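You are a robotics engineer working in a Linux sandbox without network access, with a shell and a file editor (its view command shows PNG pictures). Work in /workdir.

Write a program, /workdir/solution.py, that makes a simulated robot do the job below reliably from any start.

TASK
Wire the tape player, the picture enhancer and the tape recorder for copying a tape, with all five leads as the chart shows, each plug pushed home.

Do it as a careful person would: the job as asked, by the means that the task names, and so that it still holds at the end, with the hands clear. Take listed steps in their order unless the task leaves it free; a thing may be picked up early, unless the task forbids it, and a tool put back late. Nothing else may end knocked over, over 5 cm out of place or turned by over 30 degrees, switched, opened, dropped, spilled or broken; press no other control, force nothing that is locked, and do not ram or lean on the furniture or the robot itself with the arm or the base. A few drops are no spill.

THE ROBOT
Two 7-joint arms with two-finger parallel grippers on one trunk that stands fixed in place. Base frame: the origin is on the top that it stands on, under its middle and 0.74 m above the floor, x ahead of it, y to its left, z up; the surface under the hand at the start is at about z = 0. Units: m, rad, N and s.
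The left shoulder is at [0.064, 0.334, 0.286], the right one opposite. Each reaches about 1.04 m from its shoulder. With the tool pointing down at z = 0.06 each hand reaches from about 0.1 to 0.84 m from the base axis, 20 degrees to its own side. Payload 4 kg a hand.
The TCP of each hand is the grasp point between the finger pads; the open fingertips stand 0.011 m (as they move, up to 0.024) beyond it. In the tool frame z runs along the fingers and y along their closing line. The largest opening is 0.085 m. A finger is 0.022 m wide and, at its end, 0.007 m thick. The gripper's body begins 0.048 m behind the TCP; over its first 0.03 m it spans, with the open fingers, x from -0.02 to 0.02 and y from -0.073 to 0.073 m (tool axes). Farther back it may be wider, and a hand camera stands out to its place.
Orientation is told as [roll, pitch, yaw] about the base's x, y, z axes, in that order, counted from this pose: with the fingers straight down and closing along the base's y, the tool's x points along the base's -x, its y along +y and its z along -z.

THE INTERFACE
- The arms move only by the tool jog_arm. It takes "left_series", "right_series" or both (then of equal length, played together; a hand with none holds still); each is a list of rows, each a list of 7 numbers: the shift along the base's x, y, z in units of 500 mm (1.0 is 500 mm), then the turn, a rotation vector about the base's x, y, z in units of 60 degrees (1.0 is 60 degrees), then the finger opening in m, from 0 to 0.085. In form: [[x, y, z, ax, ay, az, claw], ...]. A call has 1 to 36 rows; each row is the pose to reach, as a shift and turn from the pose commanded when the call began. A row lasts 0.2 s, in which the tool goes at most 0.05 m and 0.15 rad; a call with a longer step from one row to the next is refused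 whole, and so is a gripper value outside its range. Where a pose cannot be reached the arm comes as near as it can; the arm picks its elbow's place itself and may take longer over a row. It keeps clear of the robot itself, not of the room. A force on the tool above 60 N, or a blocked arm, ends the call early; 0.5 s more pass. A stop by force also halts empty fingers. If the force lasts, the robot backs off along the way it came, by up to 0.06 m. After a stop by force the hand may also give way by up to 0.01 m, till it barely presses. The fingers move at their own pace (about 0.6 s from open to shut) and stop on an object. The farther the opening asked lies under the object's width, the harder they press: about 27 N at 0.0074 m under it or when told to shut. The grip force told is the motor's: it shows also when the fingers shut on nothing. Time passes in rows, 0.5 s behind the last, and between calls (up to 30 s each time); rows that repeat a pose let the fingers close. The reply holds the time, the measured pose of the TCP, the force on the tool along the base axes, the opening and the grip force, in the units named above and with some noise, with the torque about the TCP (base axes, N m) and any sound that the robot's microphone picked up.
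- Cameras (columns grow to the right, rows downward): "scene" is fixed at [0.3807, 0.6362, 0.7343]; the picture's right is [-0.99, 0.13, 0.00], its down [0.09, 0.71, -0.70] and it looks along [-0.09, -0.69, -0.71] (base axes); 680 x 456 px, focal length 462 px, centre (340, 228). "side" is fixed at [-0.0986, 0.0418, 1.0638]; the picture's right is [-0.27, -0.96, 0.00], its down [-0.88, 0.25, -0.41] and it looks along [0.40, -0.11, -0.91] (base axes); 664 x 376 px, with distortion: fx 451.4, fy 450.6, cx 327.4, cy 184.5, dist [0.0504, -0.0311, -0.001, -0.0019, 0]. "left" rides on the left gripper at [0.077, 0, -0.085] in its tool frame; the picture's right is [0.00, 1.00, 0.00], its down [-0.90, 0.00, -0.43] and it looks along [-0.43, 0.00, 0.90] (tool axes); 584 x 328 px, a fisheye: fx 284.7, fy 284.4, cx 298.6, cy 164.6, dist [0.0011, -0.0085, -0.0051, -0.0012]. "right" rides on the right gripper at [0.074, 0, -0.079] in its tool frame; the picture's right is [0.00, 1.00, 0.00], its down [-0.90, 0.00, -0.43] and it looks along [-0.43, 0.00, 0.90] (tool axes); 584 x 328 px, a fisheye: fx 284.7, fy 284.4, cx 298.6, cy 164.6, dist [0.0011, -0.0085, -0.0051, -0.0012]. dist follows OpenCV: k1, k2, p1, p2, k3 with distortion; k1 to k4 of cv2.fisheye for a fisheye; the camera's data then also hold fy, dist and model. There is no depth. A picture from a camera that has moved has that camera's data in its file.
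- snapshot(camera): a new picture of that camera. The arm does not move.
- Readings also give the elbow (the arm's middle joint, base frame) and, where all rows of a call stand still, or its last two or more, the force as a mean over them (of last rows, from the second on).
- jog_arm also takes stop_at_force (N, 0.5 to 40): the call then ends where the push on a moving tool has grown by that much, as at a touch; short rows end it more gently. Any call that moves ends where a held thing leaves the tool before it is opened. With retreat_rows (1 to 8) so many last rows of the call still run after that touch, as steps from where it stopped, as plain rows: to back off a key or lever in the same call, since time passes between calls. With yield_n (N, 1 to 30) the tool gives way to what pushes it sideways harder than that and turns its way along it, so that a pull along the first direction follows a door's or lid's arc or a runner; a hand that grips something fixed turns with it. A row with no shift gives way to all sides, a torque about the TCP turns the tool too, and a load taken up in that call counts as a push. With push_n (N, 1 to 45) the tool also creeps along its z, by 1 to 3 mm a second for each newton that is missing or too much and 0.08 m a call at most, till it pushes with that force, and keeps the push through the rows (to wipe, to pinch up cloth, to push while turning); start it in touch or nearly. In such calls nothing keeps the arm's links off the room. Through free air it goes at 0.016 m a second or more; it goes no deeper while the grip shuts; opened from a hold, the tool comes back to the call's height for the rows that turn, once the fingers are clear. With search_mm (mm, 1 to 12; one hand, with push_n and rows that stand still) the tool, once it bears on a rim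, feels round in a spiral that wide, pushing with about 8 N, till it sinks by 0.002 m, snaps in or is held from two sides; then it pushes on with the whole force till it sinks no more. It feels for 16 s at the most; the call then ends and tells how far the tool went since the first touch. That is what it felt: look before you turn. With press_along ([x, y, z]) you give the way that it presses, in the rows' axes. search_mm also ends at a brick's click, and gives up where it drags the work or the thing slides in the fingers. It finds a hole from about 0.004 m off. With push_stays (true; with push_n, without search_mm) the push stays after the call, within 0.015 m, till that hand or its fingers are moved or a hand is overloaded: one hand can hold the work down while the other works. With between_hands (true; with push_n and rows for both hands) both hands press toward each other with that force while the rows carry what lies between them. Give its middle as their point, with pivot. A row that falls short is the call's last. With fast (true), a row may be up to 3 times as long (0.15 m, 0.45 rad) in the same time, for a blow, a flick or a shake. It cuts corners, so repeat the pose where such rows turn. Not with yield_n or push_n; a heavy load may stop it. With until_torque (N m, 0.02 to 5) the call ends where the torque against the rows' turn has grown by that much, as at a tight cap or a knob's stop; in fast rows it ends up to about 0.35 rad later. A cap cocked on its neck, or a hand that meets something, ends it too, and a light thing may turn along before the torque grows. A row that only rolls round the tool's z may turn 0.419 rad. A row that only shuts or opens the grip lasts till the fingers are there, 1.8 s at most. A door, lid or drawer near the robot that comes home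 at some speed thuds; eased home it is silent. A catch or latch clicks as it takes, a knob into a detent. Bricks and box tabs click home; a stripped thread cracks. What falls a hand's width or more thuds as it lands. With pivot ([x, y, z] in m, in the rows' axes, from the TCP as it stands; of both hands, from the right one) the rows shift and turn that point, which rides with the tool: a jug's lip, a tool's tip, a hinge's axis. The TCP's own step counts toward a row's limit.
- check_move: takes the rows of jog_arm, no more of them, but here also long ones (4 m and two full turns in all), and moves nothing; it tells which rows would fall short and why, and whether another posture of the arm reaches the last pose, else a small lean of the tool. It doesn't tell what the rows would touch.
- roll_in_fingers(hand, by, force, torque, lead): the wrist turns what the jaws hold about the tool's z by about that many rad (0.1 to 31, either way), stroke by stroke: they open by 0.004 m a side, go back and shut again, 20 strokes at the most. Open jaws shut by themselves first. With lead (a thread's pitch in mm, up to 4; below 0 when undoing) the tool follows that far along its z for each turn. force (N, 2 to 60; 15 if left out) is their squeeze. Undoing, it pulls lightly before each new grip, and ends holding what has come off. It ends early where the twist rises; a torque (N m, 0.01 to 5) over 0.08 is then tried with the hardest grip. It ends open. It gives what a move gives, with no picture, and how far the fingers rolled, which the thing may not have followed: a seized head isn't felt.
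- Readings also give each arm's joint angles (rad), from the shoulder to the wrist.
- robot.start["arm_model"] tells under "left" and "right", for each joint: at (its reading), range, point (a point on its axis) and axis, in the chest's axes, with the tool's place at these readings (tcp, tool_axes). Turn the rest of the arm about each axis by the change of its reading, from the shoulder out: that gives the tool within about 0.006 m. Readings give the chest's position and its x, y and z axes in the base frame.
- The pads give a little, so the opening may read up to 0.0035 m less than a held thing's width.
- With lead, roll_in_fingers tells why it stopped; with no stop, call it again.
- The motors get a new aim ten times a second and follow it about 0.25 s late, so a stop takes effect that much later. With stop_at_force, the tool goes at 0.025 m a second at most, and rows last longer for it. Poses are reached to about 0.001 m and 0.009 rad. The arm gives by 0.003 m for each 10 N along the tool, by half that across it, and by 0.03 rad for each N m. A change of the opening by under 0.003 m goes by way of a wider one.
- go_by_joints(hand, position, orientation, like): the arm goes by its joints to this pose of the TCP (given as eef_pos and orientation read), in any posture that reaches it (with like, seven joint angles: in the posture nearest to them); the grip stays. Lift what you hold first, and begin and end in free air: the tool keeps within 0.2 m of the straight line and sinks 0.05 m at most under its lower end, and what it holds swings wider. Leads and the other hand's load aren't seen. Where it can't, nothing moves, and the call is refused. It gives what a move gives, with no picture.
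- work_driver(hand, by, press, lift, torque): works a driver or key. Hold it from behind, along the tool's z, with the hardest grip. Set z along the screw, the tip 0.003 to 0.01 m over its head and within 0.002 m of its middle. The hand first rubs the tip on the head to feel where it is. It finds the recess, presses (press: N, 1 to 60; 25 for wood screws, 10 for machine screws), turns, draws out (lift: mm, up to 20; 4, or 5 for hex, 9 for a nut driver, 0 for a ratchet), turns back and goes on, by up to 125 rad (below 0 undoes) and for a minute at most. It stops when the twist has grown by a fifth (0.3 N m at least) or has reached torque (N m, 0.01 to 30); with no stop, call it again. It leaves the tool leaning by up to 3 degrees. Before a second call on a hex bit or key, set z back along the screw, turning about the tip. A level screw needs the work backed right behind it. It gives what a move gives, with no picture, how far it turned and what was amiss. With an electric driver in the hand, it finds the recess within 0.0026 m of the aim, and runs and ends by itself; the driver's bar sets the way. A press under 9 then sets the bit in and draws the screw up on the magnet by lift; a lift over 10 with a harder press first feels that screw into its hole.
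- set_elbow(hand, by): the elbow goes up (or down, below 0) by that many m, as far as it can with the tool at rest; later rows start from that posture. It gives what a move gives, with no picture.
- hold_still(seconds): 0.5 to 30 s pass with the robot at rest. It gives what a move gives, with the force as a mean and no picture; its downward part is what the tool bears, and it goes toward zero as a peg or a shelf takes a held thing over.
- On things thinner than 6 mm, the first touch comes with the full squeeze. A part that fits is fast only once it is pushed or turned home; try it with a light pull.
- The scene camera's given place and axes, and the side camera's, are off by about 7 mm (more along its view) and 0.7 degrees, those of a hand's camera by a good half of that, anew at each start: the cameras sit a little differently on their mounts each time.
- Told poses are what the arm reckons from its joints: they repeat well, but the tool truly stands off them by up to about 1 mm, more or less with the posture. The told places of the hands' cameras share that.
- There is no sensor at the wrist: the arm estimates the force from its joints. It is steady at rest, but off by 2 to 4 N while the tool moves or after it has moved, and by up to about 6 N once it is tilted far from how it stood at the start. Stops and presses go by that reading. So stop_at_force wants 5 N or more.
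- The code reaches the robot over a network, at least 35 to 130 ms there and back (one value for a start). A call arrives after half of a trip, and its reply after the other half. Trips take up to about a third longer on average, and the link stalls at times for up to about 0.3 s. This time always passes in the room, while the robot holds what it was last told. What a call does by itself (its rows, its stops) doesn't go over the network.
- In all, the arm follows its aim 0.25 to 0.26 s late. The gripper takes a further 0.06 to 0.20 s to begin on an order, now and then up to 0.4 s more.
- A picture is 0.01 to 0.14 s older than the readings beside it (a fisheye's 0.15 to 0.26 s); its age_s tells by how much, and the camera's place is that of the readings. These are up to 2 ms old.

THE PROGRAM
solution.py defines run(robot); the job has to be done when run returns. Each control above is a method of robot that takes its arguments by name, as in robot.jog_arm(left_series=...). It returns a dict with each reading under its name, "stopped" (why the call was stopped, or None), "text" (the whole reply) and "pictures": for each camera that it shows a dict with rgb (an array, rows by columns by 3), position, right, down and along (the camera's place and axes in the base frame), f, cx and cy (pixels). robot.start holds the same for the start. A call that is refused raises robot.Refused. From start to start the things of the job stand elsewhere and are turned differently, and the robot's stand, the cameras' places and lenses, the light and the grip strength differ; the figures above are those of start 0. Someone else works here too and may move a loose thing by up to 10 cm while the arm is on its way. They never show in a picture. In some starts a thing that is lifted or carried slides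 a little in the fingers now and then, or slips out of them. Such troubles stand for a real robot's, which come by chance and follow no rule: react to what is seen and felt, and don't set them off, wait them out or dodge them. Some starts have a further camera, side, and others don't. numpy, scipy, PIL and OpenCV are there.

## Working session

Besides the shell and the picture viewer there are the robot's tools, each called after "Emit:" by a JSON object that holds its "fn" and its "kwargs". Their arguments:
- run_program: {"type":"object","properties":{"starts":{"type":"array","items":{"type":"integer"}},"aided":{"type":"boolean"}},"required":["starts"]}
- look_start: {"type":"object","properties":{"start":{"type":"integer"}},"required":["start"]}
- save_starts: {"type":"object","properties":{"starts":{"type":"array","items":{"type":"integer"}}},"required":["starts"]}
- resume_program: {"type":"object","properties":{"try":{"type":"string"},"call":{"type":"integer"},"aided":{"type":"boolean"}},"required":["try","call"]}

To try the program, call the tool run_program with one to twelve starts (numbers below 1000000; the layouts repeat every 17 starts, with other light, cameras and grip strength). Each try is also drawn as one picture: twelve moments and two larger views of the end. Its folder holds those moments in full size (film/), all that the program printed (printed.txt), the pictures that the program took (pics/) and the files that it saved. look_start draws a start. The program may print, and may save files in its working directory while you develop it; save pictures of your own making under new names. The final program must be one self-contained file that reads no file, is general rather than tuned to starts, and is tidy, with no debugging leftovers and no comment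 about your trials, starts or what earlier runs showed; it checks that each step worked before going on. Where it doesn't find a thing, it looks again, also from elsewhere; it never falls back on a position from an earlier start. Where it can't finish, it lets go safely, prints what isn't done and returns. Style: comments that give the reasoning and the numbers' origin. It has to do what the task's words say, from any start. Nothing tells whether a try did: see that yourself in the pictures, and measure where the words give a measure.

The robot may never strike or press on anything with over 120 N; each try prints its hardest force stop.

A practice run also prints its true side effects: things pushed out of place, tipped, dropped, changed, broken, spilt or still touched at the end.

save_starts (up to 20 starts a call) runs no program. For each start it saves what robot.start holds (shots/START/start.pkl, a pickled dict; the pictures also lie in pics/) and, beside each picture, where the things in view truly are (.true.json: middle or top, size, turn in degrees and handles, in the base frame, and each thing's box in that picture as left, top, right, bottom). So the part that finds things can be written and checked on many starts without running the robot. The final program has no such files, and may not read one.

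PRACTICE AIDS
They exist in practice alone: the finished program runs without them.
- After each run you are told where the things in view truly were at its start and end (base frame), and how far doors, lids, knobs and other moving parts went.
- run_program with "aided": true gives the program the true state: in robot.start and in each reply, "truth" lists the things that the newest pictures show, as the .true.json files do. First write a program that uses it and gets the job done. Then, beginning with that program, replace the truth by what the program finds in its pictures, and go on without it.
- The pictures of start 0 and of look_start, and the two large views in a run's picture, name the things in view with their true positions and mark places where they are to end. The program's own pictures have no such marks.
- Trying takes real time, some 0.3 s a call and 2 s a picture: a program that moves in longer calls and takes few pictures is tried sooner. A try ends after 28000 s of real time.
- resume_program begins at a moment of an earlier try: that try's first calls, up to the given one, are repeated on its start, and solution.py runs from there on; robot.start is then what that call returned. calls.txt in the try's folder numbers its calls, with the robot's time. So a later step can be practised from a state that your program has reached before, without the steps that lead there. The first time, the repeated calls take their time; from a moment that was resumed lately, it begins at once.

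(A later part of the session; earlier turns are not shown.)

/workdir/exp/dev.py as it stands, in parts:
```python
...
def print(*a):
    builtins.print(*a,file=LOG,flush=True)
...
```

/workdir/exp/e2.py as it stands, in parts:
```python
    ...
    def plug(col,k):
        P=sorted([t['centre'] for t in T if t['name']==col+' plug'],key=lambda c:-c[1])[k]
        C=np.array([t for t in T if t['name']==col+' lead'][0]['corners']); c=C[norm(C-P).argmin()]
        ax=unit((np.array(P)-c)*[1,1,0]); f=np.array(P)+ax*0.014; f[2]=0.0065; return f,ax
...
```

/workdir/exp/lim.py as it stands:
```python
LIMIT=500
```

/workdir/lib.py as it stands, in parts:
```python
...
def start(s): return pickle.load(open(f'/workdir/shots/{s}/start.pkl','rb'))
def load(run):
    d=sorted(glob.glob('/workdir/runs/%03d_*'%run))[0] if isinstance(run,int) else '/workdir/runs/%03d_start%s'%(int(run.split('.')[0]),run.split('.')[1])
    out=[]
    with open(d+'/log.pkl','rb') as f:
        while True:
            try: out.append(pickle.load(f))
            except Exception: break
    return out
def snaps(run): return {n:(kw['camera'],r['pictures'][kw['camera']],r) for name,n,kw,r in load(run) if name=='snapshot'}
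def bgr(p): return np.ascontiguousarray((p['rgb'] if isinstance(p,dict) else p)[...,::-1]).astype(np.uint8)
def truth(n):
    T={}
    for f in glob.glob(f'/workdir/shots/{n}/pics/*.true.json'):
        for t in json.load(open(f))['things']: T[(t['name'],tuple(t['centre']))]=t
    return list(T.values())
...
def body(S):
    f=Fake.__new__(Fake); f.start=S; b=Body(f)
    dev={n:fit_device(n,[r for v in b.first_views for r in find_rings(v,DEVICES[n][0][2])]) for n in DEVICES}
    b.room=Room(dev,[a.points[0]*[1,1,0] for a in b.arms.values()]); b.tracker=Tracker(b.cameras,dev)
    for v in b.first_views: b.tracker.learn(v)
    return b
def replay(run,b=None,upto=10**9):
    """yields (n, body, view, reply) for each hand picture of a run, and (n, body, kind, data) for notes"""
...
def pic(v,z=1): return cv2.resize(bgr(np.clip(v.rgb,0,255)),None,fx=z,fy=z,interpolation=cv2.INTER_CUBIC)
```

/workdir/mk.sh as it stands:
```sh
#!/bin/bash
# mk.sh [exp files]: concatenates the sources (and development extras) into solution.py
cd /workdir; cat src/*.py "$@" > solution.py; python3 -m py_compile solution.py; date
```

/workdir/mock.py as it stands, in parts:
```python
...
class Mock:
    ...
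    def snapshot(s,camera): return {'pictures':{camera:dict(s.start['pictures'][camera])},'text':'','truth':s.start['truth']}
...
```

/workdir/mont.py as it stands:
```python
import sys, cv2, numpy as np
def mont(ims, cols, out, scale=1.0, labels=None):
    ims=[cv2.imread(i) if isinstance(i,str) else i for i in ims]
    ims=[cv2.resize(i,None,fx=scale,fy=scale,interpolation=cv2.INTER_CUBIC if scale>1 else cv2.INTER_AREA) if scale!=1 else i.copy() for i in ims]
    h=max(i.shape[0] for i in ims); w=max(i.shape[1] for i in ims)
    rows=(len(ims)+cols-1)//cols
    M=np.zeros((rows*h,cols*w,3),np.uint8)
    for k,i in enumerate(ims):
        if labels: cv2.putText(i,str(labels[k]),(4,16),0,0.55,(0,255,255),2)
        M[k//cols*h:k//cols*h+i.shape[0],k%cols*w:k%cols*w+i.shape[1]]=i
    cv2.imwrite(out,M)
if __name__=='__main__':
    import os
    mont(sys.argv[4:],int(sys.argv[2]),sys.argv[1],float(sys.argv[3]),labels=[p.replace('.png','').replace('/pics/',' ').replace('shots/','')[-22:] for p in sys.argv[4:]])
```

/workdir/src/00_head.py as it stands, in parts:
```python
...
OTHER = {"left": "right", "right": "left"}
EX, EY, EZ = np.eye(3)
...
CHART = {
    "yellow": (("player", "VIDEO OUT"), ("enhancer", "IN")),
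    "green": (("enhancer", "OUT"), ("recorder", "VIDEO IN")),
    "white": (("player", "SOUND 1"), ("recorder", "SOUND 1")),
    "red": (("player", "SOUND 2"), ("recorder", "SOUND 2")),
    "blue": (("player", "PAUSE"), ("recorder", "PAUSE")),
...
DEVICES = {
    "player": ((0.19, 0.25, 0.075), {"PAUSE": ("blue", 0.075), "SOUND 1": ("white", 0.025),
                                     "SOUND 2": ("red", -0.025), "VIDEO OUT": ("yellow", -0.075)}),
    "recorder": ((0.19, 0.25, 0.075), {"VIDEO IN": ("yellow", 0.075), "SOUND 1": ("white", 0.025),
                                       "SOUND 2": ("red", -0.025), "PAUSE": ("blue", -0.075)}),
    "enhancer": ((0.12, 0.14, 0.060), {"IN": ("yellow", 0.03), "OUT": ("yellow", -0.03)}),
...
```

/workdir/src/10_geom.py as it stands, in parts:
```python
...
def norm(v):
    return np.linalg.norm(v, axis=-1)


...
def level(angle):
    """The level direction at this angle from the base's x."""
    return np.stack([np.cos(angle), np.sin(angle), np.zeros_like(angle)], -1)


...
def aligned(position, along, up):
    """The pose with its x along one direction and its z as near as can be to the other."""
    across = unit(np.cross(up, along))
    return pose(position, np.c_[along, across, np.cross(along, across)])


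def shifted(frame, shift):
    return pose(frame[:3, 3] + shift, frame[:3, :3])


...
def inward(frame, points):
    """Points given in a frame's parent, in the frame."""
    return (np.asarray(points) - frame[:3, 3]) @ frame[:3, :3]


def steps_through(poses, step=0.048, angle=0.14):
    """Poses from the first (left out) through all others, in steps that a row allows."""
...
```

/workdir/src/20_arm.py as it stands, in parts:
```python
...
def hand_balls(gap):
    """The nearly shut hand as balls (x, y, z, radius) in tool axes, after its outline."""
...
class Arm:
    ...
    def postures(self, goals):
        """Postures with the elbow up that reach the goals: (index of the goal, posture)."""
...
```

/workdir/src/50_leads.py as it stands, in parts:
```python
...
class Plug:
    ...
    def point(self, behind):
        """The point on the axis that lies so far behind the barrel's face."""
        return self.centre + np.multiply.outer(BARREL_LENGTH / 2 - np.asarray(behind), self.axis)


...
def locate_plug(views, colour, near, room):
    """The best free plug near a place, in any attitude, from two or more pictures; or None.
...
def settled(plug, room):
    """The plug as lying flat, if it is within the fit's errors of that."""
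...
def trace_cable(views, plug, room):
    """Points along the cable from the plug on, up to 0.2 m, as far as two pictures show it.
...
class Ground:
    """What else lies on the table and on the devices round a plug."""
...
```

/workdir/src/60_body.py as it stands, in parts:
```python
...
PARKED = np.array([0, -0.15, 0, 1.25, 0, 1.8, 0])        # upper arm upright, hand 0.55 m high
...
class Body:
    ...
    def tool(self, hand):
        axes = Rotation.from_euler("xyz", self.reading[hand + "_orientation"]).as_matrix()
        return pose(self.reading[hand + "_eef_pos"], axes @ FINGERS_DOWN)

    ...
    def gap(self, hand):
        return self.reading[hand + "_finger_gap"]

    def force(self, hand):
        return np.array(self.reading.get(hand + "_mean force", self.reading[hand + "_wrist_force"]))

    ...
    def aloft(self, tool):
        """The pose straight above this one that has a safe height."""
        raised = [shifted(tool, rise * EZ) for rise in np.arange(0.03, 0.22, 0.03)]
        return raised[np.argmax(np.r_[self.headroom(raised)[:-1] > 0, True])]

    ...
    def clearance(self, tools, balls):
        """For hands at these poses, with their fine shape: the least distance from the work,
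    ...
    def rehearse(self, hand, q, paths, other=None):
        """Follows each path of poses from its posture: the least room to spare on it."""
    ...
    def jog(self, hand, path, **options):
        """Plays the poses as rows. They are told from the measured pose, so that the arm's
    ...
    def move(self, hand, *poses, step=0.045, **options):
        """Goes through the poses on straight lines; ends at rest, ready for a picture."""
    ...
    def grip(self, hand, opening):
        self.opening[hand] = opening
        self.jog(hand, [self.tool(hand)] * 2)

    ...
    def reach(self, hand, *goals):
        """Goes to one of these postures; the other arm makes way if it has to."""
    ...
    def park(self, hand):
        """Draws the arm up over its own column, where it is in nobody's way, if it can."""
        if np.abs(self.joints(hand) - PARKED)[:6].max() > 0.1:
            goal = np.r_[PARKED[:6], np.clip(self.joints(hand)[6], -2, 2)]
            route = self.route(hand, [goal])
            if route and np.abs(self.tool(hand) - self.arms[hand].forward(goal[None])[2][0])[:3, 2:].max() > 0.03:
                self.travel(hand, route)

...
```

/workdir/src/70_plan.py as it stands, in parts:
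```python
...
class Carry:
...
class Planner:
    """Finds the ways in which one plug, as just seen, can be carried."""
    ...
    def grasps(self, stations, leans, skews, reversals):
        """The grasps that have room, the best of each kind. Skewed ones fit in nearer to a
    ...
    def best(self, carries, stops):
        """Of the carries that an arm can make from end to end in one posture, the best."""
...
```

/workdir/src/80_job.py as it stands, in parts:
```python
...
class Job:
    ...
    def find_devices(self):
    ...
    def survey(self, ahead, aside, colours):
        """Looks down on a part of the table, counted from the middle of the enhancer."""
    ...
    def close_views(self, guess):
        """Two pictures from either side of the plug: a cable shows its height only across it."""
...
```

View /workdir/tmp/a.png

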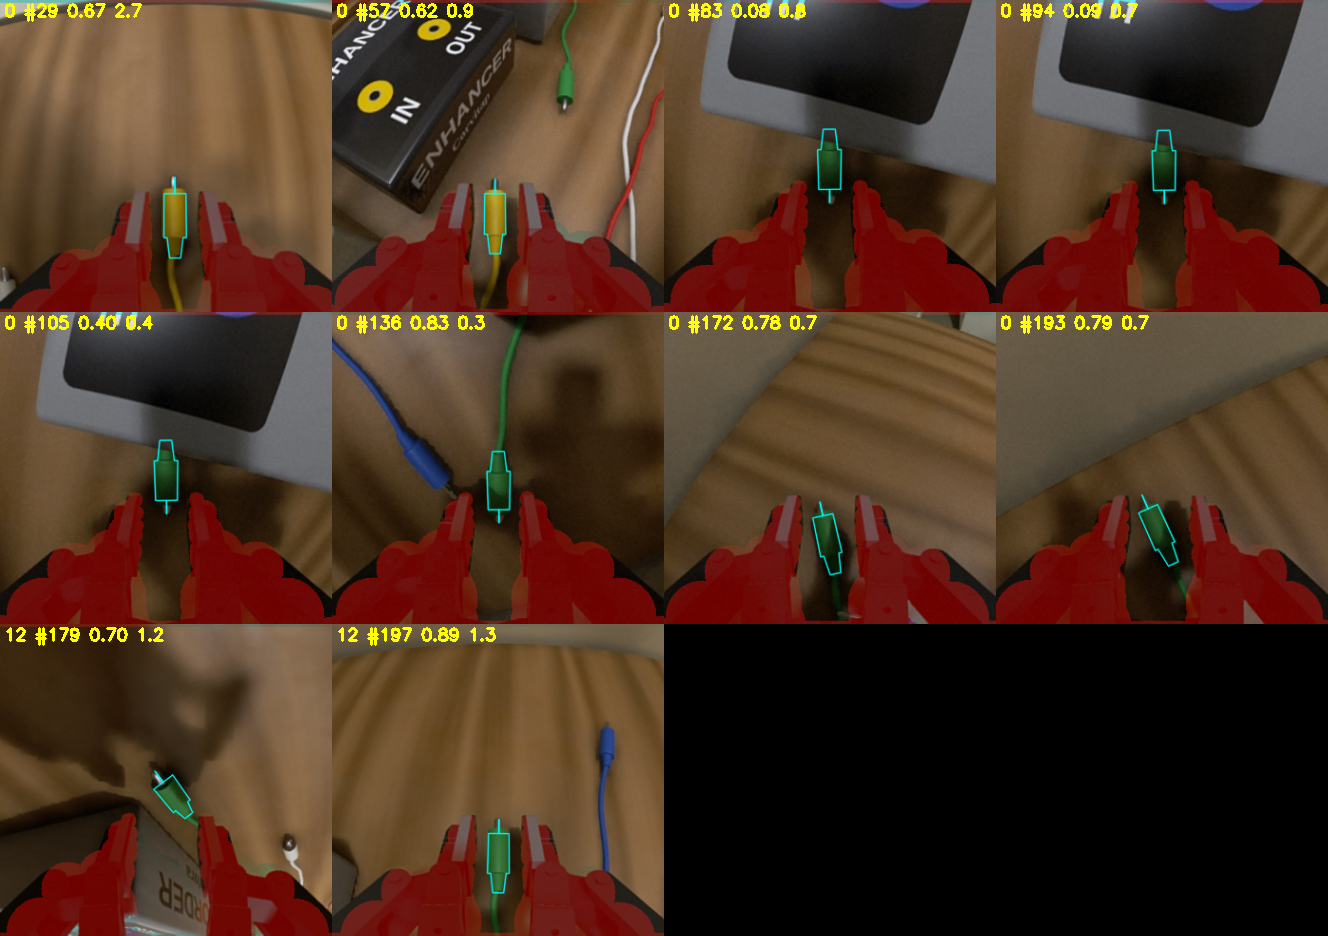

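View /workdir/runs/008_start0/film.png

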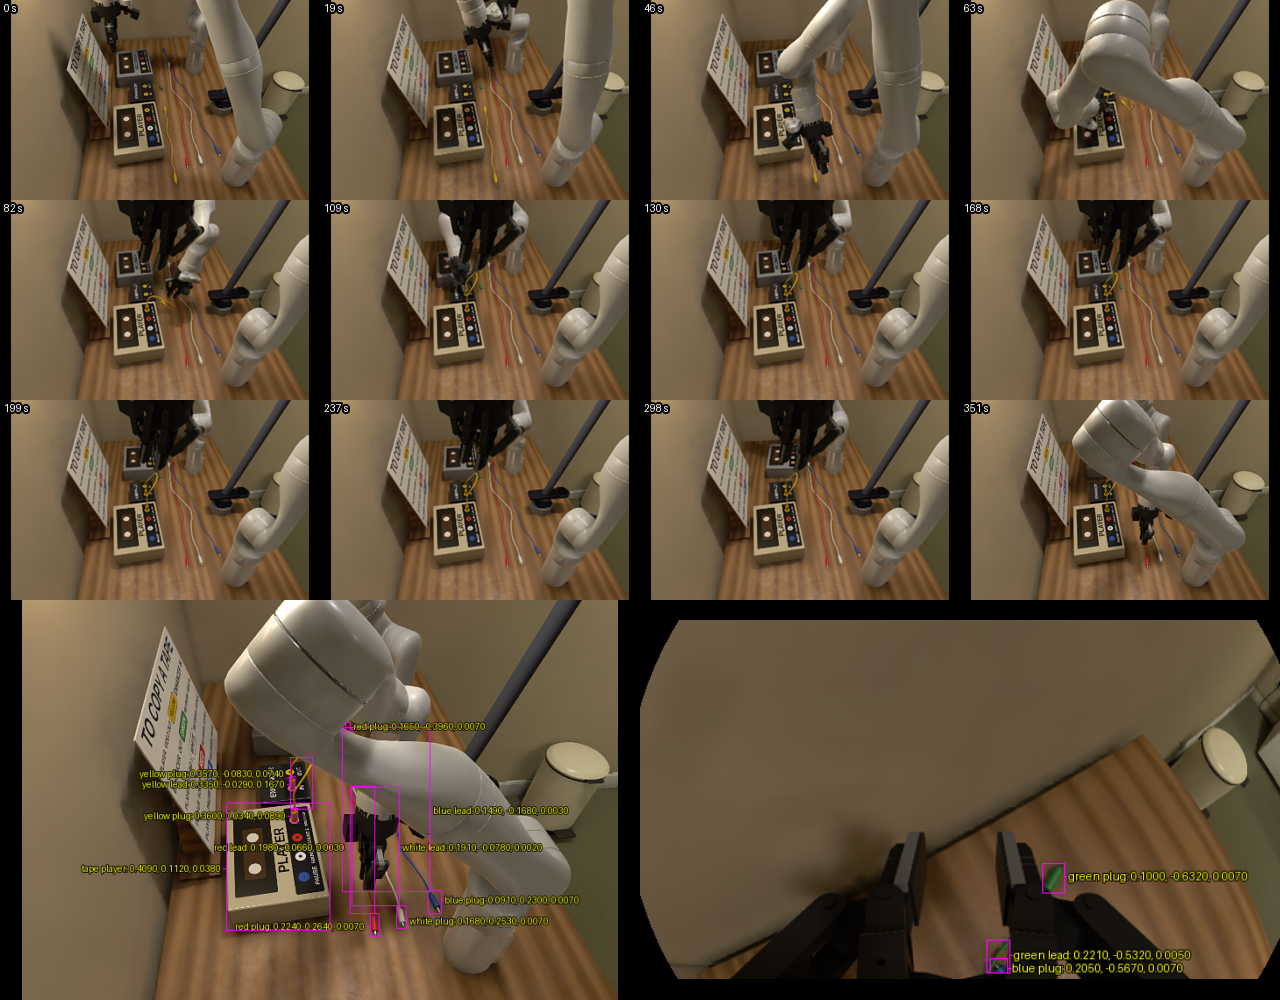

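```bash
cd /workdir; grep -E "#(10[5-9]|11[0-3]|17[0-6]|19[2-7]) " runs/008_start0/log.txt | sed 's/  */ /g' | cut -c1-170; python3 - <<'E'
from lib import *
for s in (0,1,4,7,10,12):
    last={}
    for name,n,kw,r in load(f'8.{s}'):
        if name in('snapshot','start'):
            for t in r.get('truth',[]):
                if t['name'].split()[-1] in DEVICES:
                    k=t['name']; c=np.r_[t['centre'][:2],t['yaw']/100]
                    if k in last and norm(c-last[k])>0.0025: print(s,n,k,last[k],'->',c)
                    last[k]=c
ims=[];lab=[]
for n,b,v,r in replay('8.0'):
    if isinstance(v,View) and n in (5,8,75,78,117,120,161,164,186): ims.append(pic(v)); lab.append(n)
mont(ims,3,'tmp/a.png',0.8,lab)
E
```

```text
 #106 176.9 take jog right [0.3752, -0.5173, 0.0241] F [1.0, -0.3, 1.7] gap 0.0237
 #107 178.6 take jog right [0.3766, -0.5174, 0.0243] F [0.86, -0.65, 1.18] gap 0.0127
 #108 179.6 carry_out jog right [0.3728, -0.5141, 0.0455] F [-0.3, 4.9, -9.1] gap 0.0127
 #109 182.7 carry_out jog right [0.2311, -0.6024, 0.0561] F [14.8, 16.4, -6.6] gap 0.0127
 #110 183.7 carry_out jog right [0.222, -0.6098, 0.0467] F [15.9, 18.9, -4.5] gap 0.0127
 #111 185.7 carry_out jog right [0.2227, -0.6069, 0.0289] F [4.2, 4.9, -0.4] gap 0.0127 stopped in row 7 (right hand): the force on the tool changed by as much as was ask
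 #112 188.2 carry_out jog right [0.2236, -0.6041, 0.029] F [0.87, -0.92, -0.87] gap 0.0237
 #113 189.7 carry_out jog right [0.219, -0.6174, 0.0758] F [0.1, 0.3, -1.2] gap 0.0237
 #170 299.3 get_ready go_ right [0.1806, -0.6094, 0.1068] F [1.1, 1.2, -0.8] gap 0.0237
 #171 301.0 take jog right [0.1804, -0.6093, 0.048] F [1.5, 1.7, -1.0] gap 0.0276
 #173 303.2 take jog right [0.1817, -0.6099, 0.0222] F [0.7, 1.1, -0.6] gap 0.0276
 #174 304.3 take jog right [0.1817, -0.6099, 0.0226] F [0.37, 1.05, -0.14] gap 0.0127
 #175 306.5 carry_out jog right [0.1801, -0.6089, 0.1727] F [0.8, 0.7, -2.5] gap 0.0 stopped in row 8 (right hand): the held thing left the tool; the commanded pose is no
 #176 307.8 lay_back jog right [0.1802, -0.609, 0.1727] F [0.67, 0.59, -2.56] gap 0.0279
 #192 331.6 take jog right [0.2058, -0.6518, 0.0492] F [0.9, 0.0, 0.1] gap 0.032
 #194 333.8 take jog right [0.2061, -0.6515, 0.0243] F [1.8, 0.5, -0.3] gap 0.032
 #195 335.1 take jog right [0.2064, -0.6515, 0.0245] F [1.64, 0.2, 0.1] gap 0.0127
 #196 337.7 carry_out jog right [0.205, -0.6516, 0.2068] F [1.4, 0.5, -2.0] gap 0.0 heard: thud stopped in row 9 (right hand): the held thing left the tool; the commanded
 #197 339.1 lay_back jog right [0.2051, -0.6516, 0.2068] F [1.5, 0.35, -1.87] gap 0.032
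0 117 tape recorder [ 0.41 -0.34 -0.87] -> [ 0.369 -0.388 -0.91 ]
0 148 tape recorder [ 0.369 -0.388 -0.91 ] -> [ 0.345 -0.402 -0.96 ]
4 103 picture enhancer [ 0.498 -0.008 -0.85 ] -> [ 0.497 -0.007 -0.9  ]
10 131 picture enhancer [ 0.477  0.036 -0.92 ] -> [ 0.475  0.038 -0.92 ]
```

View /workdir/tmp/a.png

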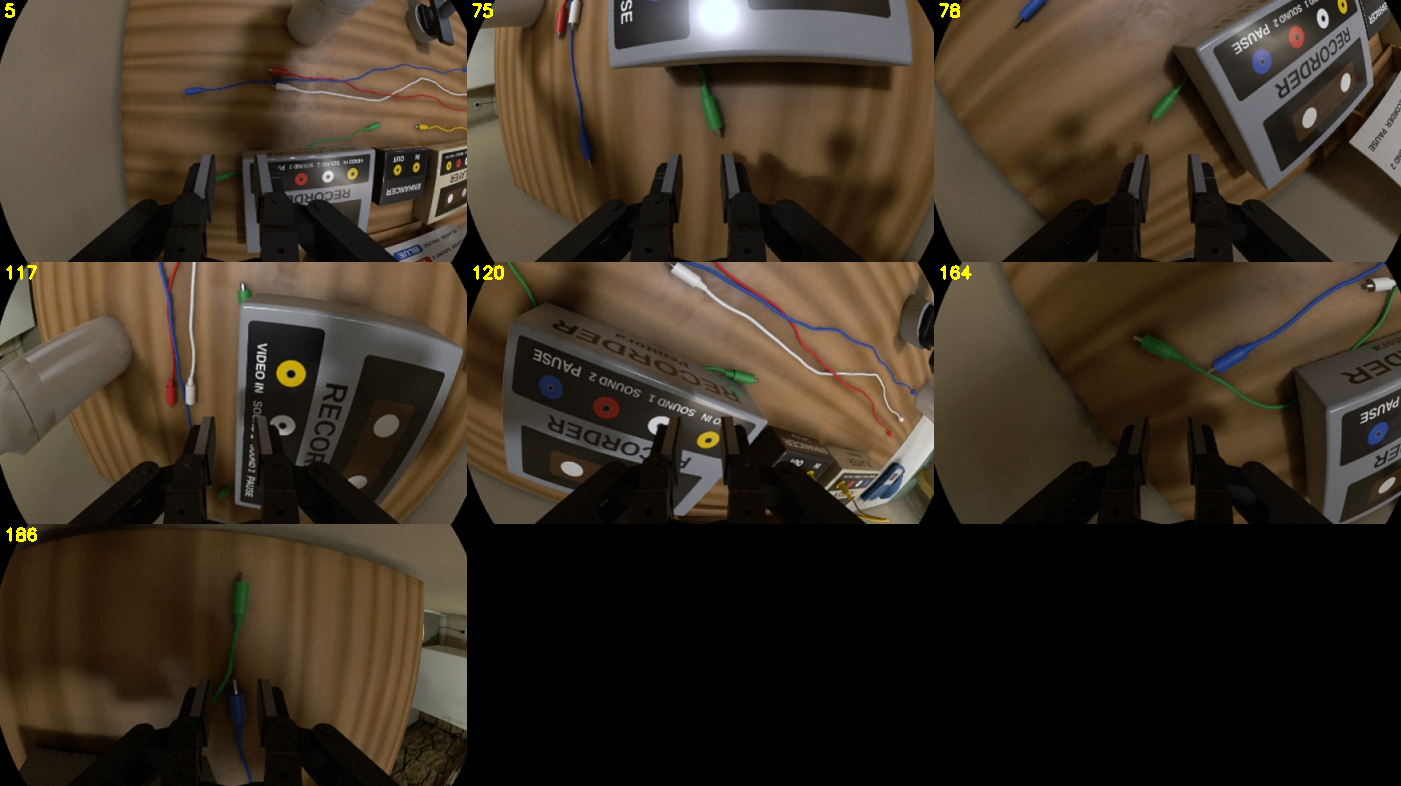

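```bash
cd /workdir && python3 - <<'E'
from lib import *
print([t for t in truth(0) if t['name'] in('tape recorder','green lead')])
for s in range(20):
    b=body(start(s)); T=truth(s); o=''
    for t in T:
        if t['name'].split()[-1] in DEVICES and (t.get('tilt',0) or abs(t['centre'][2]-DEVICES[t['name'].split()[-1]][0][2]/2)>0.0008): o+=' [%s z %.3f tilt %s]'%(t['name'],t['centre'][2],t.get('tilt'))
    for c in CHART:
        P=sorted([t['centre'] for t in T if t['name'] in(c+' plug',c+' lead')],key=lambda p:p[1]); P=np.array(P)
        if len(P)<3: o+=' (%s: %d)'%(c,len(P))
        if len(P)<2: continue
        L=np.concatenate([np.linspace(a,b_,100) for a,b_ in zip(P,P[1:])])
        for d in b.room.devices.values():
            loc=np.abs(inward(d.frame,L))[:,:2]-d.size[:2]/2; dep=-loc.max(1)
            if dep.max()>-0.004: o+=' %s/%s depth %.3f len %.2f z %s;'%(c,d.name,dep.max(),(dep>0).mean()*norm(P[0]-P[-1]),P[:,2])
    print(s,o)
E
```

```text
[{'name': 'green lead', 'centre': [0.323, -0.346, 0.002], 'corners': [[0.278, -0.202, 0.006], [0.367, -0.489, 0.006], [0.367, -0.489, 0.006], [0.278, -0.202, 0.006]], 'top_z': 0.006, 'box': [160, -17, 188, 1]}]
0  green/recorder depth 0.027 len 0.14 z [0.007 0.002 0.007];
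1 
2 
3  yellow/player depth 0.018 len 0.05 z [0.067 0.031 0.007]; yellow/enhancer depth 0.022 len 0.04 z [0.067 0.031 0.007]; green/recorder depth 0.002 len 0.02 z [0.006 0.002 0.007];
4 
5 
6 
7 
8 
9 
10 
11 
12 
13  white/recorder depth 0.006 len 0.04 z [0.007 0.003 0.006];
14 
15 
16  white/player depth 0.022 len 0.23 z [0.006 0.002 0.007]; white/enhancer depth -0.002 len 0.00 z [0.006 0.002 0.007];
17  green/recorder depth 0.031 len 0.15 z [0.007 0.002 0.007];
18 
19 
```

```bash
cd /workdir && python3 - <<'E'
from lib import *
ims=[];lab=[]
for s,c in ((0,'green'),(3,'yellow'),(3,'green'),(5,'white'),(13,'white'),(15,'yellow'),(16,'white'),(17,'green')):
    S=start(s); T=truth(s); P=np.array([t['centre'] for t in T if t['name'] in(c+' lead',c+' plug')]); print(s,c,P.tolist(),[ (t['name'],t['centre'],t.get('tilt')) for t in T if t['name'].split()[-1] in DEVICES])
    p=S['pictures']['scene']; A=np.c_[p['right'],p['down'],p['along']]; q=(P-p['position'])@A; uv=q[:,:2]/q[:,2:]*p['f']+[p['cx'],p['cy']]
    m=(uv.min(0)+uv.max(0))/2; w=int(np.ptp(uv,axis=0).max()+50)
    ims.append(cv2.resize(cv2.getRectSubPix(bgr(p),(w,w),tuple(map(float,m))),(390,390),interpolation=cv2.INTER_CUBIC)); lab.append(f'{s} {c}')
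mont(ims,4,'tmp/a.png',1,lab)
E
```

```text
0 green [[0.323, -0.346, 0.002], [0.272, -0.182, 0.007], [0.374, -0.51, 0.007]] []
3 yellow [[0.404, 0.018, 0.031], [0.348, 0.167, 0.007], [0.527, -0.07, 0.067]] []
3 green [[0.408, -0.378, 0.002], [0.39, -0.209, 0.007], [0.451, -0.544, 0.006]] []
5 white [[0.341, 0.084, 0.007], [0.299, 0.387, 0.006], [0.256, -0.189, 0.008]] [('tape player', [0.507, 0.206, 0.038], 0)]
13 white [[0.364, -0.101, 0.003], [0.293, 0.223, 0.006], [0.423, -0.426, 0.007]] [('tape recorder', [0.5, -0.255, 0.038], 0)]
15 yellow [[0.33, 0.181, 0.002], [0.327, 0.353, 0.007], [0.334, 0.009, 0.007]] [('tape recorder', [0.441, -0.286, 0.038], 0)]
16 white [[0.421, 0.119, 0.002], [0.448, 0.45, 0.007], [0.394, -0.211, 0.006]] [('tape recorder', [0.517, -0.256, 0.038], 0)]
17 green [[0.323, -0.346, 0.002], [0.272, -0.182, 0.007], [0.374, -0.51, 0.007]] []
```

View /workdir/tmp/a.png

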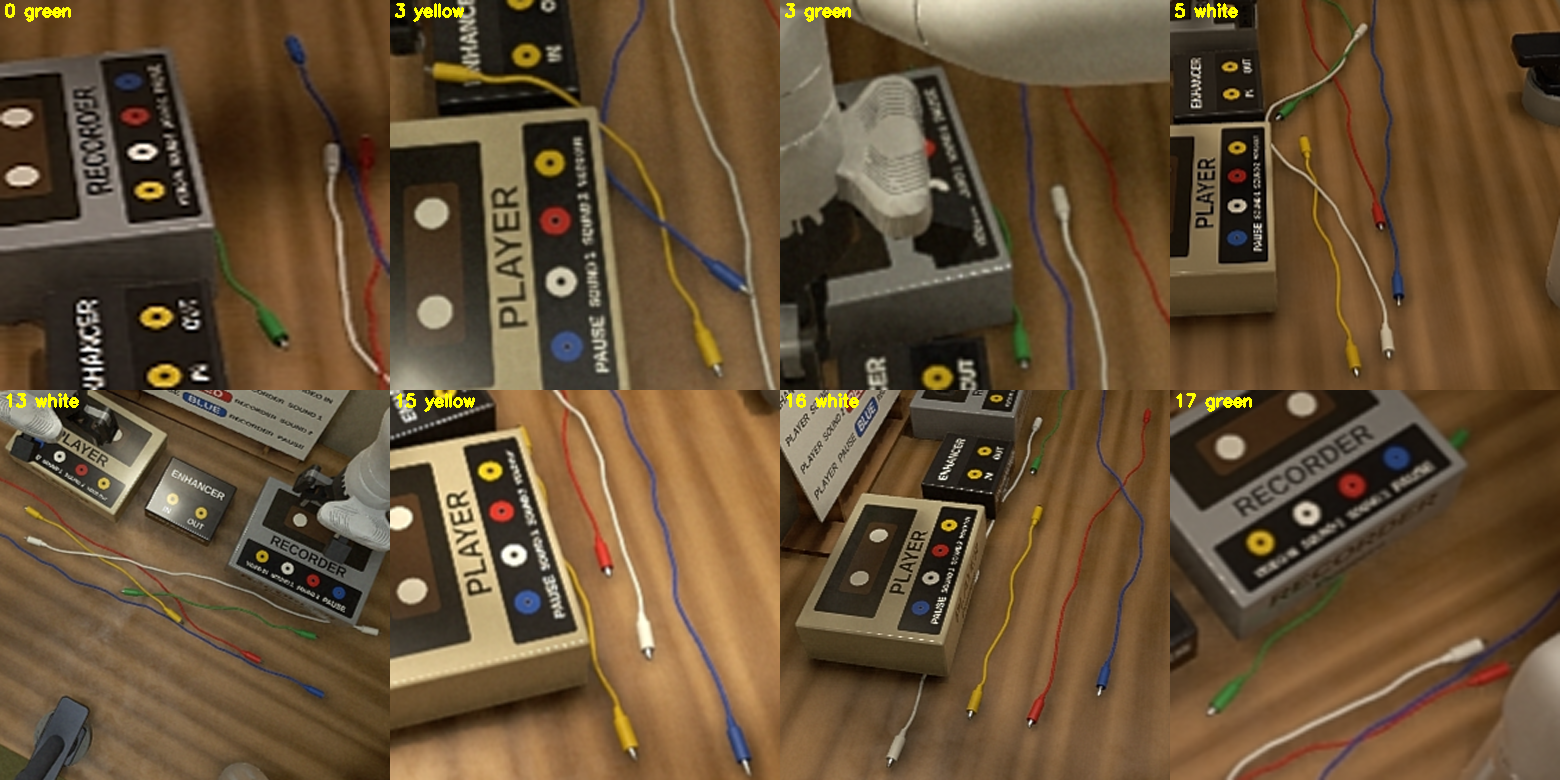

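```bash
cd /workdir && python3 - <<'E'
from lib import *
seen=set()
for s in (0,1):
  for name,n,kw,r in load(f'8.{s}'):
    if name=='snapshot':
        for t in r['truth']:
            if t['name']=='tape recorder':
                k=str({a:b for a,b in t.items() if a!='box'})
                if k not in seen: seen.add(k); print(s,n,k)
E
cat > exp/e6.py <<'E'

def work(self):
    SPY.job=self; b=self.body; self.find_devices(); room=self.room
    S=SPY.start; n=[k for k in range(20) if np.allclose(pickle.load(open(f'/workdir/shots/{k}/start.pkl','rb'))['pictures']['scene']['position'],S['pictures']['scene']['position'])]
    n=n[0] if n else (34 if room.devices['player'].place[0]<0.45 else 33); print('START',n)
    col,dev,g,way={0:('green','recorder',([0.272,-0.182],102),[(0.21,-0.26,150),(0.20,-0.36,180),(0.21,-0.5,200),(0.21,-0.58,200)]),
      17:('green','recorder',([0.374,-0.51],-70),[(0.33,-0.515,-110),(0.23,-0.50,-150),(0.21,-0.42,-180),(0.21,-0.25,-200)]),
      34:('green','recorder',([0.272,-0.182],102),[(0.22,0.0,102)]),
      16:('white','player',([0.448,0.45],85),[(0.35,0.42,130),(0.25,0.36,160),(0.22,0.22,180),(0.22,0.0,200)]),
      33:('white','player',([0.448,0.45],85),[(0.35,0.47,120),(0.2,0.56,130)]),
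      13:('white','recorder',([0.423,-0.426],-75),[(0.3,-0.46,-100),(0.25,-0.46,-100)]),
      3:('green','recorder',([0.451,-0.544],-75),[(0.33,-0.56,-100),(0.27,-0.54,-100)])}[n]
    self.survey(-0.17,np.sign(g[0][1])*0.3,[]); self.survey(-0.17,np.sign(g[0][1])*0.15,[])
    guess=Plug(col,np.r_[g[0],0.0065],level(np.radians(g[1])))
    views=self.close_views(guess); plug=settled(locate_plug(views,col,guess.centre,room),room)
    pl=Planner(b,plug,trace_cable(views,plug,room),Ground(views,plug,room),0)
    G=pl.grasps([(0.01,plug.point(0.01),plug.axis)],(0,-25,25),(0,),(False,True)); best=None
    for gr in G:
        near=shifted(gr.tool,0.025*EZ); W=[aligned([x,y,0.0115],level(np.radians(a)),EZ)@gr.hold for x,y,a in way]
        for h,arm in b.arms.items():
            c=Carry(gr,None,0,[b.aloft(near),near,gr.tool],[shifted(gr.tool,0.005*EZ)]+W,[W[-1],b.aloft(W[-1])],h)
            q=arm.postures([c.way_in[0]])[1]
            if len(q):
                sp=b.rehearse(h,q,[c.path]*len(q),PARKED); c.posture=q[sp.argmax()]
                m=min(sp.max(),b.clearance(c.path,hand_balls(0.013))[0].min()*3)
                if best is None or m>best[0]: best=m,c
    print('best',best[0],best[1].hand,best[1].grasp.kind); c=best[1]; h=c.hand
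    b.park(OTHER[h]); b.reach(h,c.posture); b.opening[h]=c.grasp.gap; b.move(h,*c.way_in[:2]); b.move(h,c.way_in[2],step=0.004,stop_at_force=9); b.grip(h,0); f0=b.force(h)
    P=steps_through([b.tool(h)]+c.way,0.012,0.1)
    for i,p in enumerate(P):
        b.jog(h,[p]); F=b.force(h)-f0; o=''
        if i%4==0 or i==len(P)-1:
            T=SPY.snapshot(camera='scene')['truth']+SPY.snapshot(camera=h)['truth']; o=[(t['centre'],t['yaw']) for t in T if t['name'].endswith(dev)][:1]
        print('P',i,b.tool(h)[:2,3].round(3),'F %.0f'%norm(F),b.gap(h),o)
    b.grip(h,0.024); b.jog(h,steps_through([b.tool(h),b.aloft(b.tool(h))])); self.survey(-0.17,np.sign(g[0][1])*0.27,[])
    print('P end',[(t['centre'],t['yaw']) for t in SPY.truth if t['name'].endswith(dev)],room.devices[dev].place)
Job.work=work
E
echo "LIMIT=900" > exp/lim.py; ./mk.sh exp/dev.py exp/lim.py exp/e6.py
```

```text
0 75 {'name': 'tape recorder', 'centre': [0.41, -0.34, 0.038], 'size': [0.25, 0.19, 0.075], 'yaw': -87.0, 'tilt': 1, 'foot_top_z': [0.0, 0.077]}
0 117 {'name': 'tape recorder', 'centre': [0.369, -0.388, 0.038], 'size': [0.25, 0.19, 0.075], 'yaw': -91.0, 'tilt': 1, 'foot_top_z': [0.0, 0.077]}
0 148 {'name': 'tape recorder', 'centre': [0.345, -0.402, 0.039], 'size': [0.25, 0.19, 0.075], 'yaw': -96.0, 'tilt': 1, 'foot_top_z': [0.0, 0.078]}
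0 180 {'name': 'tape recorder', 'centre': [0.345, -0.401, 0.039], 'size': [0.25, 0.19, 0.075], 'yaw': -96.0, 'tilt': 1, 'foot_top_z': [0.0, 0.078]}
1 5 {'name': 'tape recorder', 'centre': [0.462, -0.285, 0.038], 'size': [0.25, 0.19, 0.075], 'yaw': -90.0, 'tilt': 0, 'foot_top_z': [0.0, 0.075]}
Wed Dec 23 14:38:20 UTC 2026
```

Emit:
{"fn": "run_program", "kwargs": {"starts": [0,17,34,16,33,13,3], "aided": true}}

```text
start 0: the program ran to its end; ended at 61 s after 49 calls; force stops 0; side effects: dub green lead a is still touched; picture: runs/009_start0/film.png
truly, at the start (base frame, m): yellow lead middle [0.275, 0.15, 0.002]; yellow plug middle [0.28, 0.322, 0.007], turned 2.0 degrees; yellow plug middle [0.271, -0.022, 0.007], turned 3.0 degrees; green lead middle [0.323, -0.346, 0.002]; green plug middle [0.272, -0.182, 0.007], turned -168.0 degrees; green plug middle [0.374, -0.51, 0.007], turned 22.0 degrees; white lead middle [0.183, -0.064, 0.002]; white plug middle [0.169, 0.261, 0.006], turned -179.0 degrees; white plug middle [0.196, -0.389, 0.006], turned -7.0 degrees; red lead middle [0.197, -0.066, 0.003]; red plug middle [0.224, 0.264, 0.007], turned 58.0 degrees; red plug middle [0.165, -0.395, 0.007], turned -7.0 degrees; blue lead middle [0.15, -0.168, 0.003]; blue plug middle [0.09, 0.23, 0.006], turned 8.0 degrees; blue plug middle [0.204, -0.567, 0.006], turned -173.0 degrees; wiring chart middle [0.578, -0.094, 0.186], turned -88.0 degrees
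truly, at the end (base frame, m): yellow lead middle [0.275, 0.15, 0.002]; yellow plug middle [0.28, 0.322, 0.007], turned 2.0 degrees; yellow plug middle [0.271, -0.022, 0.007], turned 3.0 degrees; green lead middle [0.315, -0.358, 0.003]; green plug middle [0.209, -0.285, 0.011], turned -116.0 degrees; green plug middle [0.374, -0.51, 0.007], turned 20.0 degrees; white lead middle [0.183, -0.064, 0.002]; white plug middle [0.169, 0.261, 0.007], turned 139.0 degrees; white plug middle [0.195, -0.389, 0.007], turned -6.0 degrees; red lead middle [0.197, -0.066, 0.003]; red plug middle [0.224, 0.264, 0.007], turned 58.0 degrees; red plug middle [0.165, -0.395, 0.007], turned -7.0 degrees; blue lead middle [0.15, -0.168, 0.003]; blue plug middle [0.091, 0.23, 0.007], turned 11.0 degrees; blue plug middle [0.204, -0.567, 0.007], turned -175.0 degrees; tape recorder middle [0.41, -0.34, 0.038], turned -87.0 degrees
           ~~~~~~~~~~~~^^
Refused: row 1 steps farther than a row can; nothing moved

seated 0 tries [0, 0, 0, 0, 0, 0, 0, 0, 0, 0] wall 102

start 17: the program ran to its end; ended at 61 s after 51 calls; force stops 0; side effects: dub green lead b is still touched; picture: runs/009_start17/film.png
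truly, at the start (base frame, m): yellow lead middle [0.275, 0.15, 0.002]; yellow plug middle [0.28, 0.322, 0.007], turned 2.0 degrees; yellow plug middle [0.271, -0.022, 0.007], turned 3.0 degrees; green lead middle [0.323, -0.346, 0.002]; green plug middle [0.272, -0.182, 0.007], turned -168.0 degrees; green plug middle [0.374, -0.51, 0.007], turned 22.0 degrees; white lead middle [0.183, -0.064, 0.002]; white plug middle [0.169, 0.261, 0.006], turned -179.0 degrees; white plug middle [0.196, -0.389, 0.006], turned -7.0 degrees; red lead middle [0.197, -0.066, 0.003]; red plug middle [0.224, 0.264, 0.007], turned 58.0 degrees; red plug middle [0.165, -0.395, 0.007], turned -7.0 degrees; blue lead middle [0.15, -0.168, 0.003]; blue plug middle [0.09, 0.23, 0.006], turned 8.0 degrees; blue plug middle [0.204, -0.567, 0.006], turned -173.0 degrees; wiring chart middle [0.578, -0.094, 0.186], turned -88.0 degrees
truly, at the end (base frame, m): yellow lead middle [0.275, 0.15, 0.002]; yellow plug middle [0.28, 0.322, 0.007], turned 2.0 degrees; yellow plug middle [0.271, -0.022, 0.007], turned 3.0 degrees; green lead middle [0.299, -0.351, 0.003]; green plug middle [0.273, -0.185, 0.007], turned -164.0 degrees; green plug middle [0.234, -0.496, 0.011], turned -62.0 degrees; white lead middle [0.183, -0.064, 0.002]; white plug middle [0.169, 0.261, 0.006], turned -179.0 degrees; white plug middle [0.196, -0.389, 0.006], turned -7.0 degrees; red lead middle [0.197, -0.066, 0.003]; red plug middle [0.224, 0.264, 0.007], turned 58.0 degrees; red plug middle [0.165, -0.395, 0.007], turned -7.0 degrees; blue lead middle [0.15, -0.168, 0.003]; blue plug middle [0.09, 0.23, 0.006], turned 8.0 degrees; blue plug middle [0.204, -0.567, 0.006], turned -173.0 degrees; tape recorder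 middle [0.38, -0.347, 0.039], turned -96.0 degrees
           ~~~~~~~~~~~~^^
Refused: row 1 steps farther than a row can; nothing moved

seated 0 tries [0, 0, 0, 0, 0, 0, 0, 0, 0, 0] wall 112

start 34: the program ran to its end; ended at 81 s after 58 calls; force stops 0; side effects: none; picture: runs/009_start34/film.png
truly, at the start (base frame, m): yellow lead middle [0.275, 0.15, 0.002]; yellow plug middle [0.28, 0.322, 0.007], turned 2.0 degrees; yellow plug middle [0.271, -0.022, 0.007], turned 3.0 degrees; green lead middle [0.323, -0.346, 0.002]; green plug middle [0.272, -0.182, 0.007], turned -168.0 degrees; green plug middle [0.374, -0.51, 0.007], turned 22.0 degrees; white lead middle [0.183, -0.064, 0.002]; white plug middle [0.169, 0.261, 0.006], turned -179.0 degrees; white plug middle [0.196, -0.389, 0.006], turned -7.0 degrees; red lead middle [0.197, -0.066, 0.003]; red plug middle [0.224, 0.264, 0.007], turned 58.0 degrees; red plug middle [0.165, -0.395, 0.007], turned -7.0 degrees; blue lead middle [0.15, -0.168, 0.003]; blue plug middle [0.09, 0.23, 0.006], turned 8.0 degrees; blue plug middle [0.204, -0.567, 0.006], turned -173.0 degrees; wiring chart middle [0.578, -0.094, 0.186], turned -88.0 degrees
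truly, at the end (base frame, m): yellow lead middle [0.275, 0.15, 0.002]; yellow plug middle [0.28, 0.322, 0.007], turned 2.0 degrees; yellow plug middle [0.271, -0.022, 0.007], turned 3.0 degrees; green lead middle [0.326, -0.343, 0.002]; green plug middle [0.273, -0.179, 0.007], turned -167.0 degrees; green plug middle [0.373, -0.509, 0.007], turned 26.0 degrees; white lead middle [0.183, -0.064, 0.002]; white plug middle [0.169, 0.261, 0.006], turned -179.0 degrees; white plug middle [0.196, -0.389, 0.006], turned -7.0 degrees; red lead middle [0.197, -0.066, 0.003]; red plug middle [0.224, 0.264, 0.007], turned 58.0 degrees; red plug middle [0.165, -0.395, 0.007], turned -7.0 degrees; blue lead middle [0.15, -0.168, 0.003]; blue plug middle [0.09, 0.23, 0.006], turned 8.0 degrees; blue plug middle [0.204, -0.567, 0.006], turned -173.0 degrees
seated 0 tries [0, 0, 0, 0, 0, 0, 0, 0, 0, 0] wall 107

start 16: the program ran to its end; ended at 104 s after 109 calls; force stops 2, the hardest at 60 N; side effects: none; picture: runs/009_start16/film.png
truly, at the start (base frame, m): yellow lead middle [0.362, 0.202, 0.002]; yellow plug middle [0.372, 0.374, 0.007], turned 0.0 degrees; yellow plug middle [0.353, 0.031, 0.007], turned 2.0 degrees; green lead middle [0.36, -0.263, 0.002]; green plug middle [0.376, -0.092, 0.007], turned 0.0 degrees; green plug middle [0.344, -0.434, 0.007], turned -2.0 degrees; white lead middle [0.421, 0.119, 0.002]; white plug middle [0.448, 0.45, 0.007], turned 174.0 degrees; white plug middle [0.394, -0.211, 0.006], turned -3.0 degrees; red lead middle [0.249, 0.045, 0.002]; red plug middle [0.296, 0.372, 0.006], turned -11.0 degrees; red plug middle [0.192, -0.278, 0.007], turned 173.0 degrees; blue lead middle [0.238, -0.08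, 0.003]; blue plug middle [0.219, 0.312, 0.007], turned 160.0 degrees; blue plug middle [0.299, -0.472, 0.006], turned 6.0 degrees; tape recorder middle [0.517, -0.256, 0.038], turned -89.0 degrees
truly, at the end (base frame, m): yellow lead middle [0.328, 0.078, 0.003]; yellow plug middle [0.229, 0.205, 0.007], turned 16.0 degrees; yellow plug middle [0.396, -0.055, 0.007], turned 170.0 degrees; green lead middle [0.36, -0.263, 0.002]; green plug middle [0.376, -0.092, 0.007], turned 0.0 degrees; green plug middle [0.344, -0.434, 0.007], turned -2.0 degrees; white lead middle [0.373, 0.037, 0.003]; white plug middle [0.229, 0.01, 0.007], turned 68.0 degrees; white plug middle [0.393, -0.221, 0.007], turned -1.0 degrees; red lead middle [0.271, -0.029, 0.003]; red plug middle [0.2, 0.17, 0.008], turned -20.0 degrees; red plug middle [0.17, -0.279, 0.007], turned -6.0 degrees; blue lead middle [0.233, -0.08, 0.003]; blue plug middle [0.182, 0.315, 0.007], turned 18.0 degrees; blue plug middle [0.299, -0.473, 0.007], turned 7.0 degrees
seated 0 tries [0, 0, 0, 0, 0, 0, 0, 0, 0, 0] wall 452

start 33: the program ran to its end; ended at 91 s after 96 calls; force stops 1, the hardest at 60 N; side effects: none; picture: runs/009_start33/film.png
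truly, at the start (base frame, m): yellow lead middle [0.362, 0.202, 0.002]; yellow plug middle [0.372, 0.374, 0.007], turned 0.0 degrees; yellow plug middle [0.353, 0.031, 0.007], turned 2.0 degrees; green lead middle [0.36, -0.263, 0.002]; green plug middle [0.376, -0.092, 0.007], turned 0.0 degrees; green plug middle [0.344, -0.434, 0.007], turned -2.0 degrees; white lead middle [0.421, 0.119, 0.002]; white plug middle [0.448, 0.449, 0.007], turned 174.0 degrees; white plug middle [0.394, -0.211, 0.006], turned -3.0 degrees; red lead middle [0.249, 0.045, 0.002]; red plug middle [0.296, 0.372, 0.006], turned -11.0 degrees; red plug middle [0.192, -0.278, 0.007], turned 173.0 degrees; blue lead middle [0.238, -0.08, 0.003]; blue plug middle [0.219, 0.312, 0.007], turned 160.0 degrees; blue plug middle [0.299, -0.472, 0.006], turned 6.0 degrees; tape player middle [0.512, 0.223, 0.038], turned -89.0 degrees
truly, at the end (base frame, m): yellow lead middle [0.272, 0.283, 0.002]; yellow plug middle [0.218, 0.444, 0.006], turned 32.0 degrees; yellow plug middle [0.322, 0.119, 0.007], turned -159.0 degrees; green lead middle [0.36, -0.263, 0.002]; green plug middle [0.376, -0.092, 0.007], turned 0.0 degrees; green plug middle [0.344, -0.434, 0.007], turned -2.0 degrees; white lead middle [0.283, 0.293, 0.002]; white plug middle [0.213, 0.558, 0.006], turned 66.0 degrees; white plug middle [0.381, -0.022, 0.007], turned 25.0 degrees; red lead middle [0.243, 0.047, 0.002]; red plug middle [0.237, 0.37, 0.006], turned 14.0 degrees; red plug middle [0.192, -0.278, 0.007], turned 173.0 degrees; blue lead middle [0.238, -0.08, 0.003]; blue plug middle [0.219, 0.312, 0.007], turned 158.0 degrees; blue plug middle [0.299, -0.473, 0.006], turned 6.0 degrees
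seated 0 tries [0, 0, 0, 0, 0, 0, 0, 0, 0, 0] wall 240

start 13: the program ran to its end; ended at 67 s after 56 calls; force stops 0; side effects: none; picture: runs/009_start13/film.png
truly, at the start (base frame, m): yellow lead middle [0.32, 0.084, 0.007]; yellow plug middle [0.342, 0.254, 0.006], turned -7.0 degrees; yellow plug middle [0.284, -0.084, 0.007], turned 170.0 degrees; green lead middle [0.334, -0.156, 0.004]; green plug middle [0.288, 0.009, 0.006], turned 19.0 degrees; green plug middle [0.364, -0.325, 0.006], turned -171.0 degrees; white lead middle [0.364, -0.101, 0.003]; white plug middle [0.293, 0.223, 0.006], turned 7.0 degrees; white plug middle [0.423, -0.426, 0.007], turned 50.0 degrees; red lead middle [0.335, 0.074, 0.002]; red plug middle [0.383, 0.4, 0.007], turned -5.0 degrees; red plug middle [0.28, -0.25, 0.007], turned 173.0 degrees; blue lead middle [0.269, 0.023, 0.002]; blue plug middle [0.264, 0.427, 0.007], turned 8.0 degrees; blue plug middle [0.275, -0.381, 0.006], turned 2.0 degrees; tape recorder middle [0.5, -0.255, 0.038], turned -90.0 degrees
truly, at the end (base frame, m): yellow lead middle [0.322, 0.083, 0.003]; yellow plug middle [0.35, 0.253, 0.007], turned 172.0 degrees; yellow plug middle [0.291, -0.086, 0.007], turned -21.0 degrees; green lead middle [0.323, -0.156, 0.005]; green plug middle [0.286, 0.009, 0.007], turned 20.0 degrees; green plug middle [0.296, -0.32, 0.007], turned 156.0 degrees; white lead middle [0.321, -0.135, 0.003]; white plug middle [0.3, 0.191, 0.007], turned 12.0 degrees; white plug middle [0.252, -0.453, 0.007], turned 153.0 degrees; red lead middle [0.335, 0.074, 0.002]; red plug middle [0.383, 0.4, 0.007], turned 1.0 degrees; red plug middle [0.28, -0.25, 0.007], turned 170.0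 degrees; blue lead middle [0.268, 0.022, 0.002]; blue plug middle [0.264, 0.427, 0.007], turned 9.0 degrees; blue plug middle [0.263, -0.381, 0.007], turned 172.0 degrees
seated 0 tries [0, 0, 0, 0, 0, 0, 0, 0, 0, 0] wall 144

start 3: the program ran to its end; ended at 70 s after 59 calls; force stops 0; side effects: none; picture: runs/009_start3/film.png
truly, at the start (base frame, m): yellow lead middle [0.404, 0.018, 0.031]; yellow plug middle [0.348, 0.167, 0.007], turned -167.0 degrees; yellow plug middle [0.527, -0.07, 0.067], turned 73.0 degrees; green lead middle [0.408, -0.378, 0.002]; green plug middle [0.39, -0.209, 0.007], turned 4.0 degrees; green plug middle [0.451, -0.544, 0.006], turned 19.0 degrees; white lead middle [0.315, -0.039, 0.002]; white plug middle [0.298, 0.293, 0.007], turned 11.0 degrees; white plug middle [0.335, -0.37, 0.006], turned 5.0 degrees; red lead middle [0.254, -0.216, 0.002]; red plug middle [0.195, 0.11, 0.007], turned 12.0 degrees; red plug middle [0.312, -0.543, 0.007], turned 18.0 degrees; blue lead middle [0.365, -0.258, 0.004]; blue plug middle [0.322, 0.11, 0.008], turned -76.0 degrees; blue plug middle [0.36, -0.656, 0.007], turned 6.0 degrees; wiring chart middle [0.68, -0.078, 0.186], turned -90.0 degrees
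truly, at the end (base frame, m): yellow lead middle [0.404, 0.018, 0.031]; yellow plug middle [0.348, 0.167, 0.007], turned -167.0 degrees; yellow plug middle [0.527, -0.07, 0.067], turned 73.0 degrees; green lead middle [0.342, -0.382, 0.004]; green plug middle [0.392, -0.219, 0.006], turned 173.0 degrees; green plug middle [0.271, -0.537, 0.007], turned -19.0 degrees; white lead middle [0.315, -0.039, 0.002]; white plug middle [0.298, 0.293, 0.007], turned 11.0 degrees; white plug middle [0.335, -0.37, 0.006], turned 5.0 degrees; red lead middle [0.254, -0.21, 0.002]; red plug middle [0.194, 0.113, 0.007], turned 17.0 degrees; red plug middle [0.246, -0.529, 0.007], turned -22.0 degrees; blue lead middle [0.362, -0.258, 0.003]; blue plug middle [0.322, 0.11, 0.008], turned -76.0 degrees; blue plug middle [0.359, -0.657, 0.007], turned 11.0 degrees
seated 0 tries [0, 0, 0, 0, 0, 0, 0, 0, 0, 0] wall 122
```

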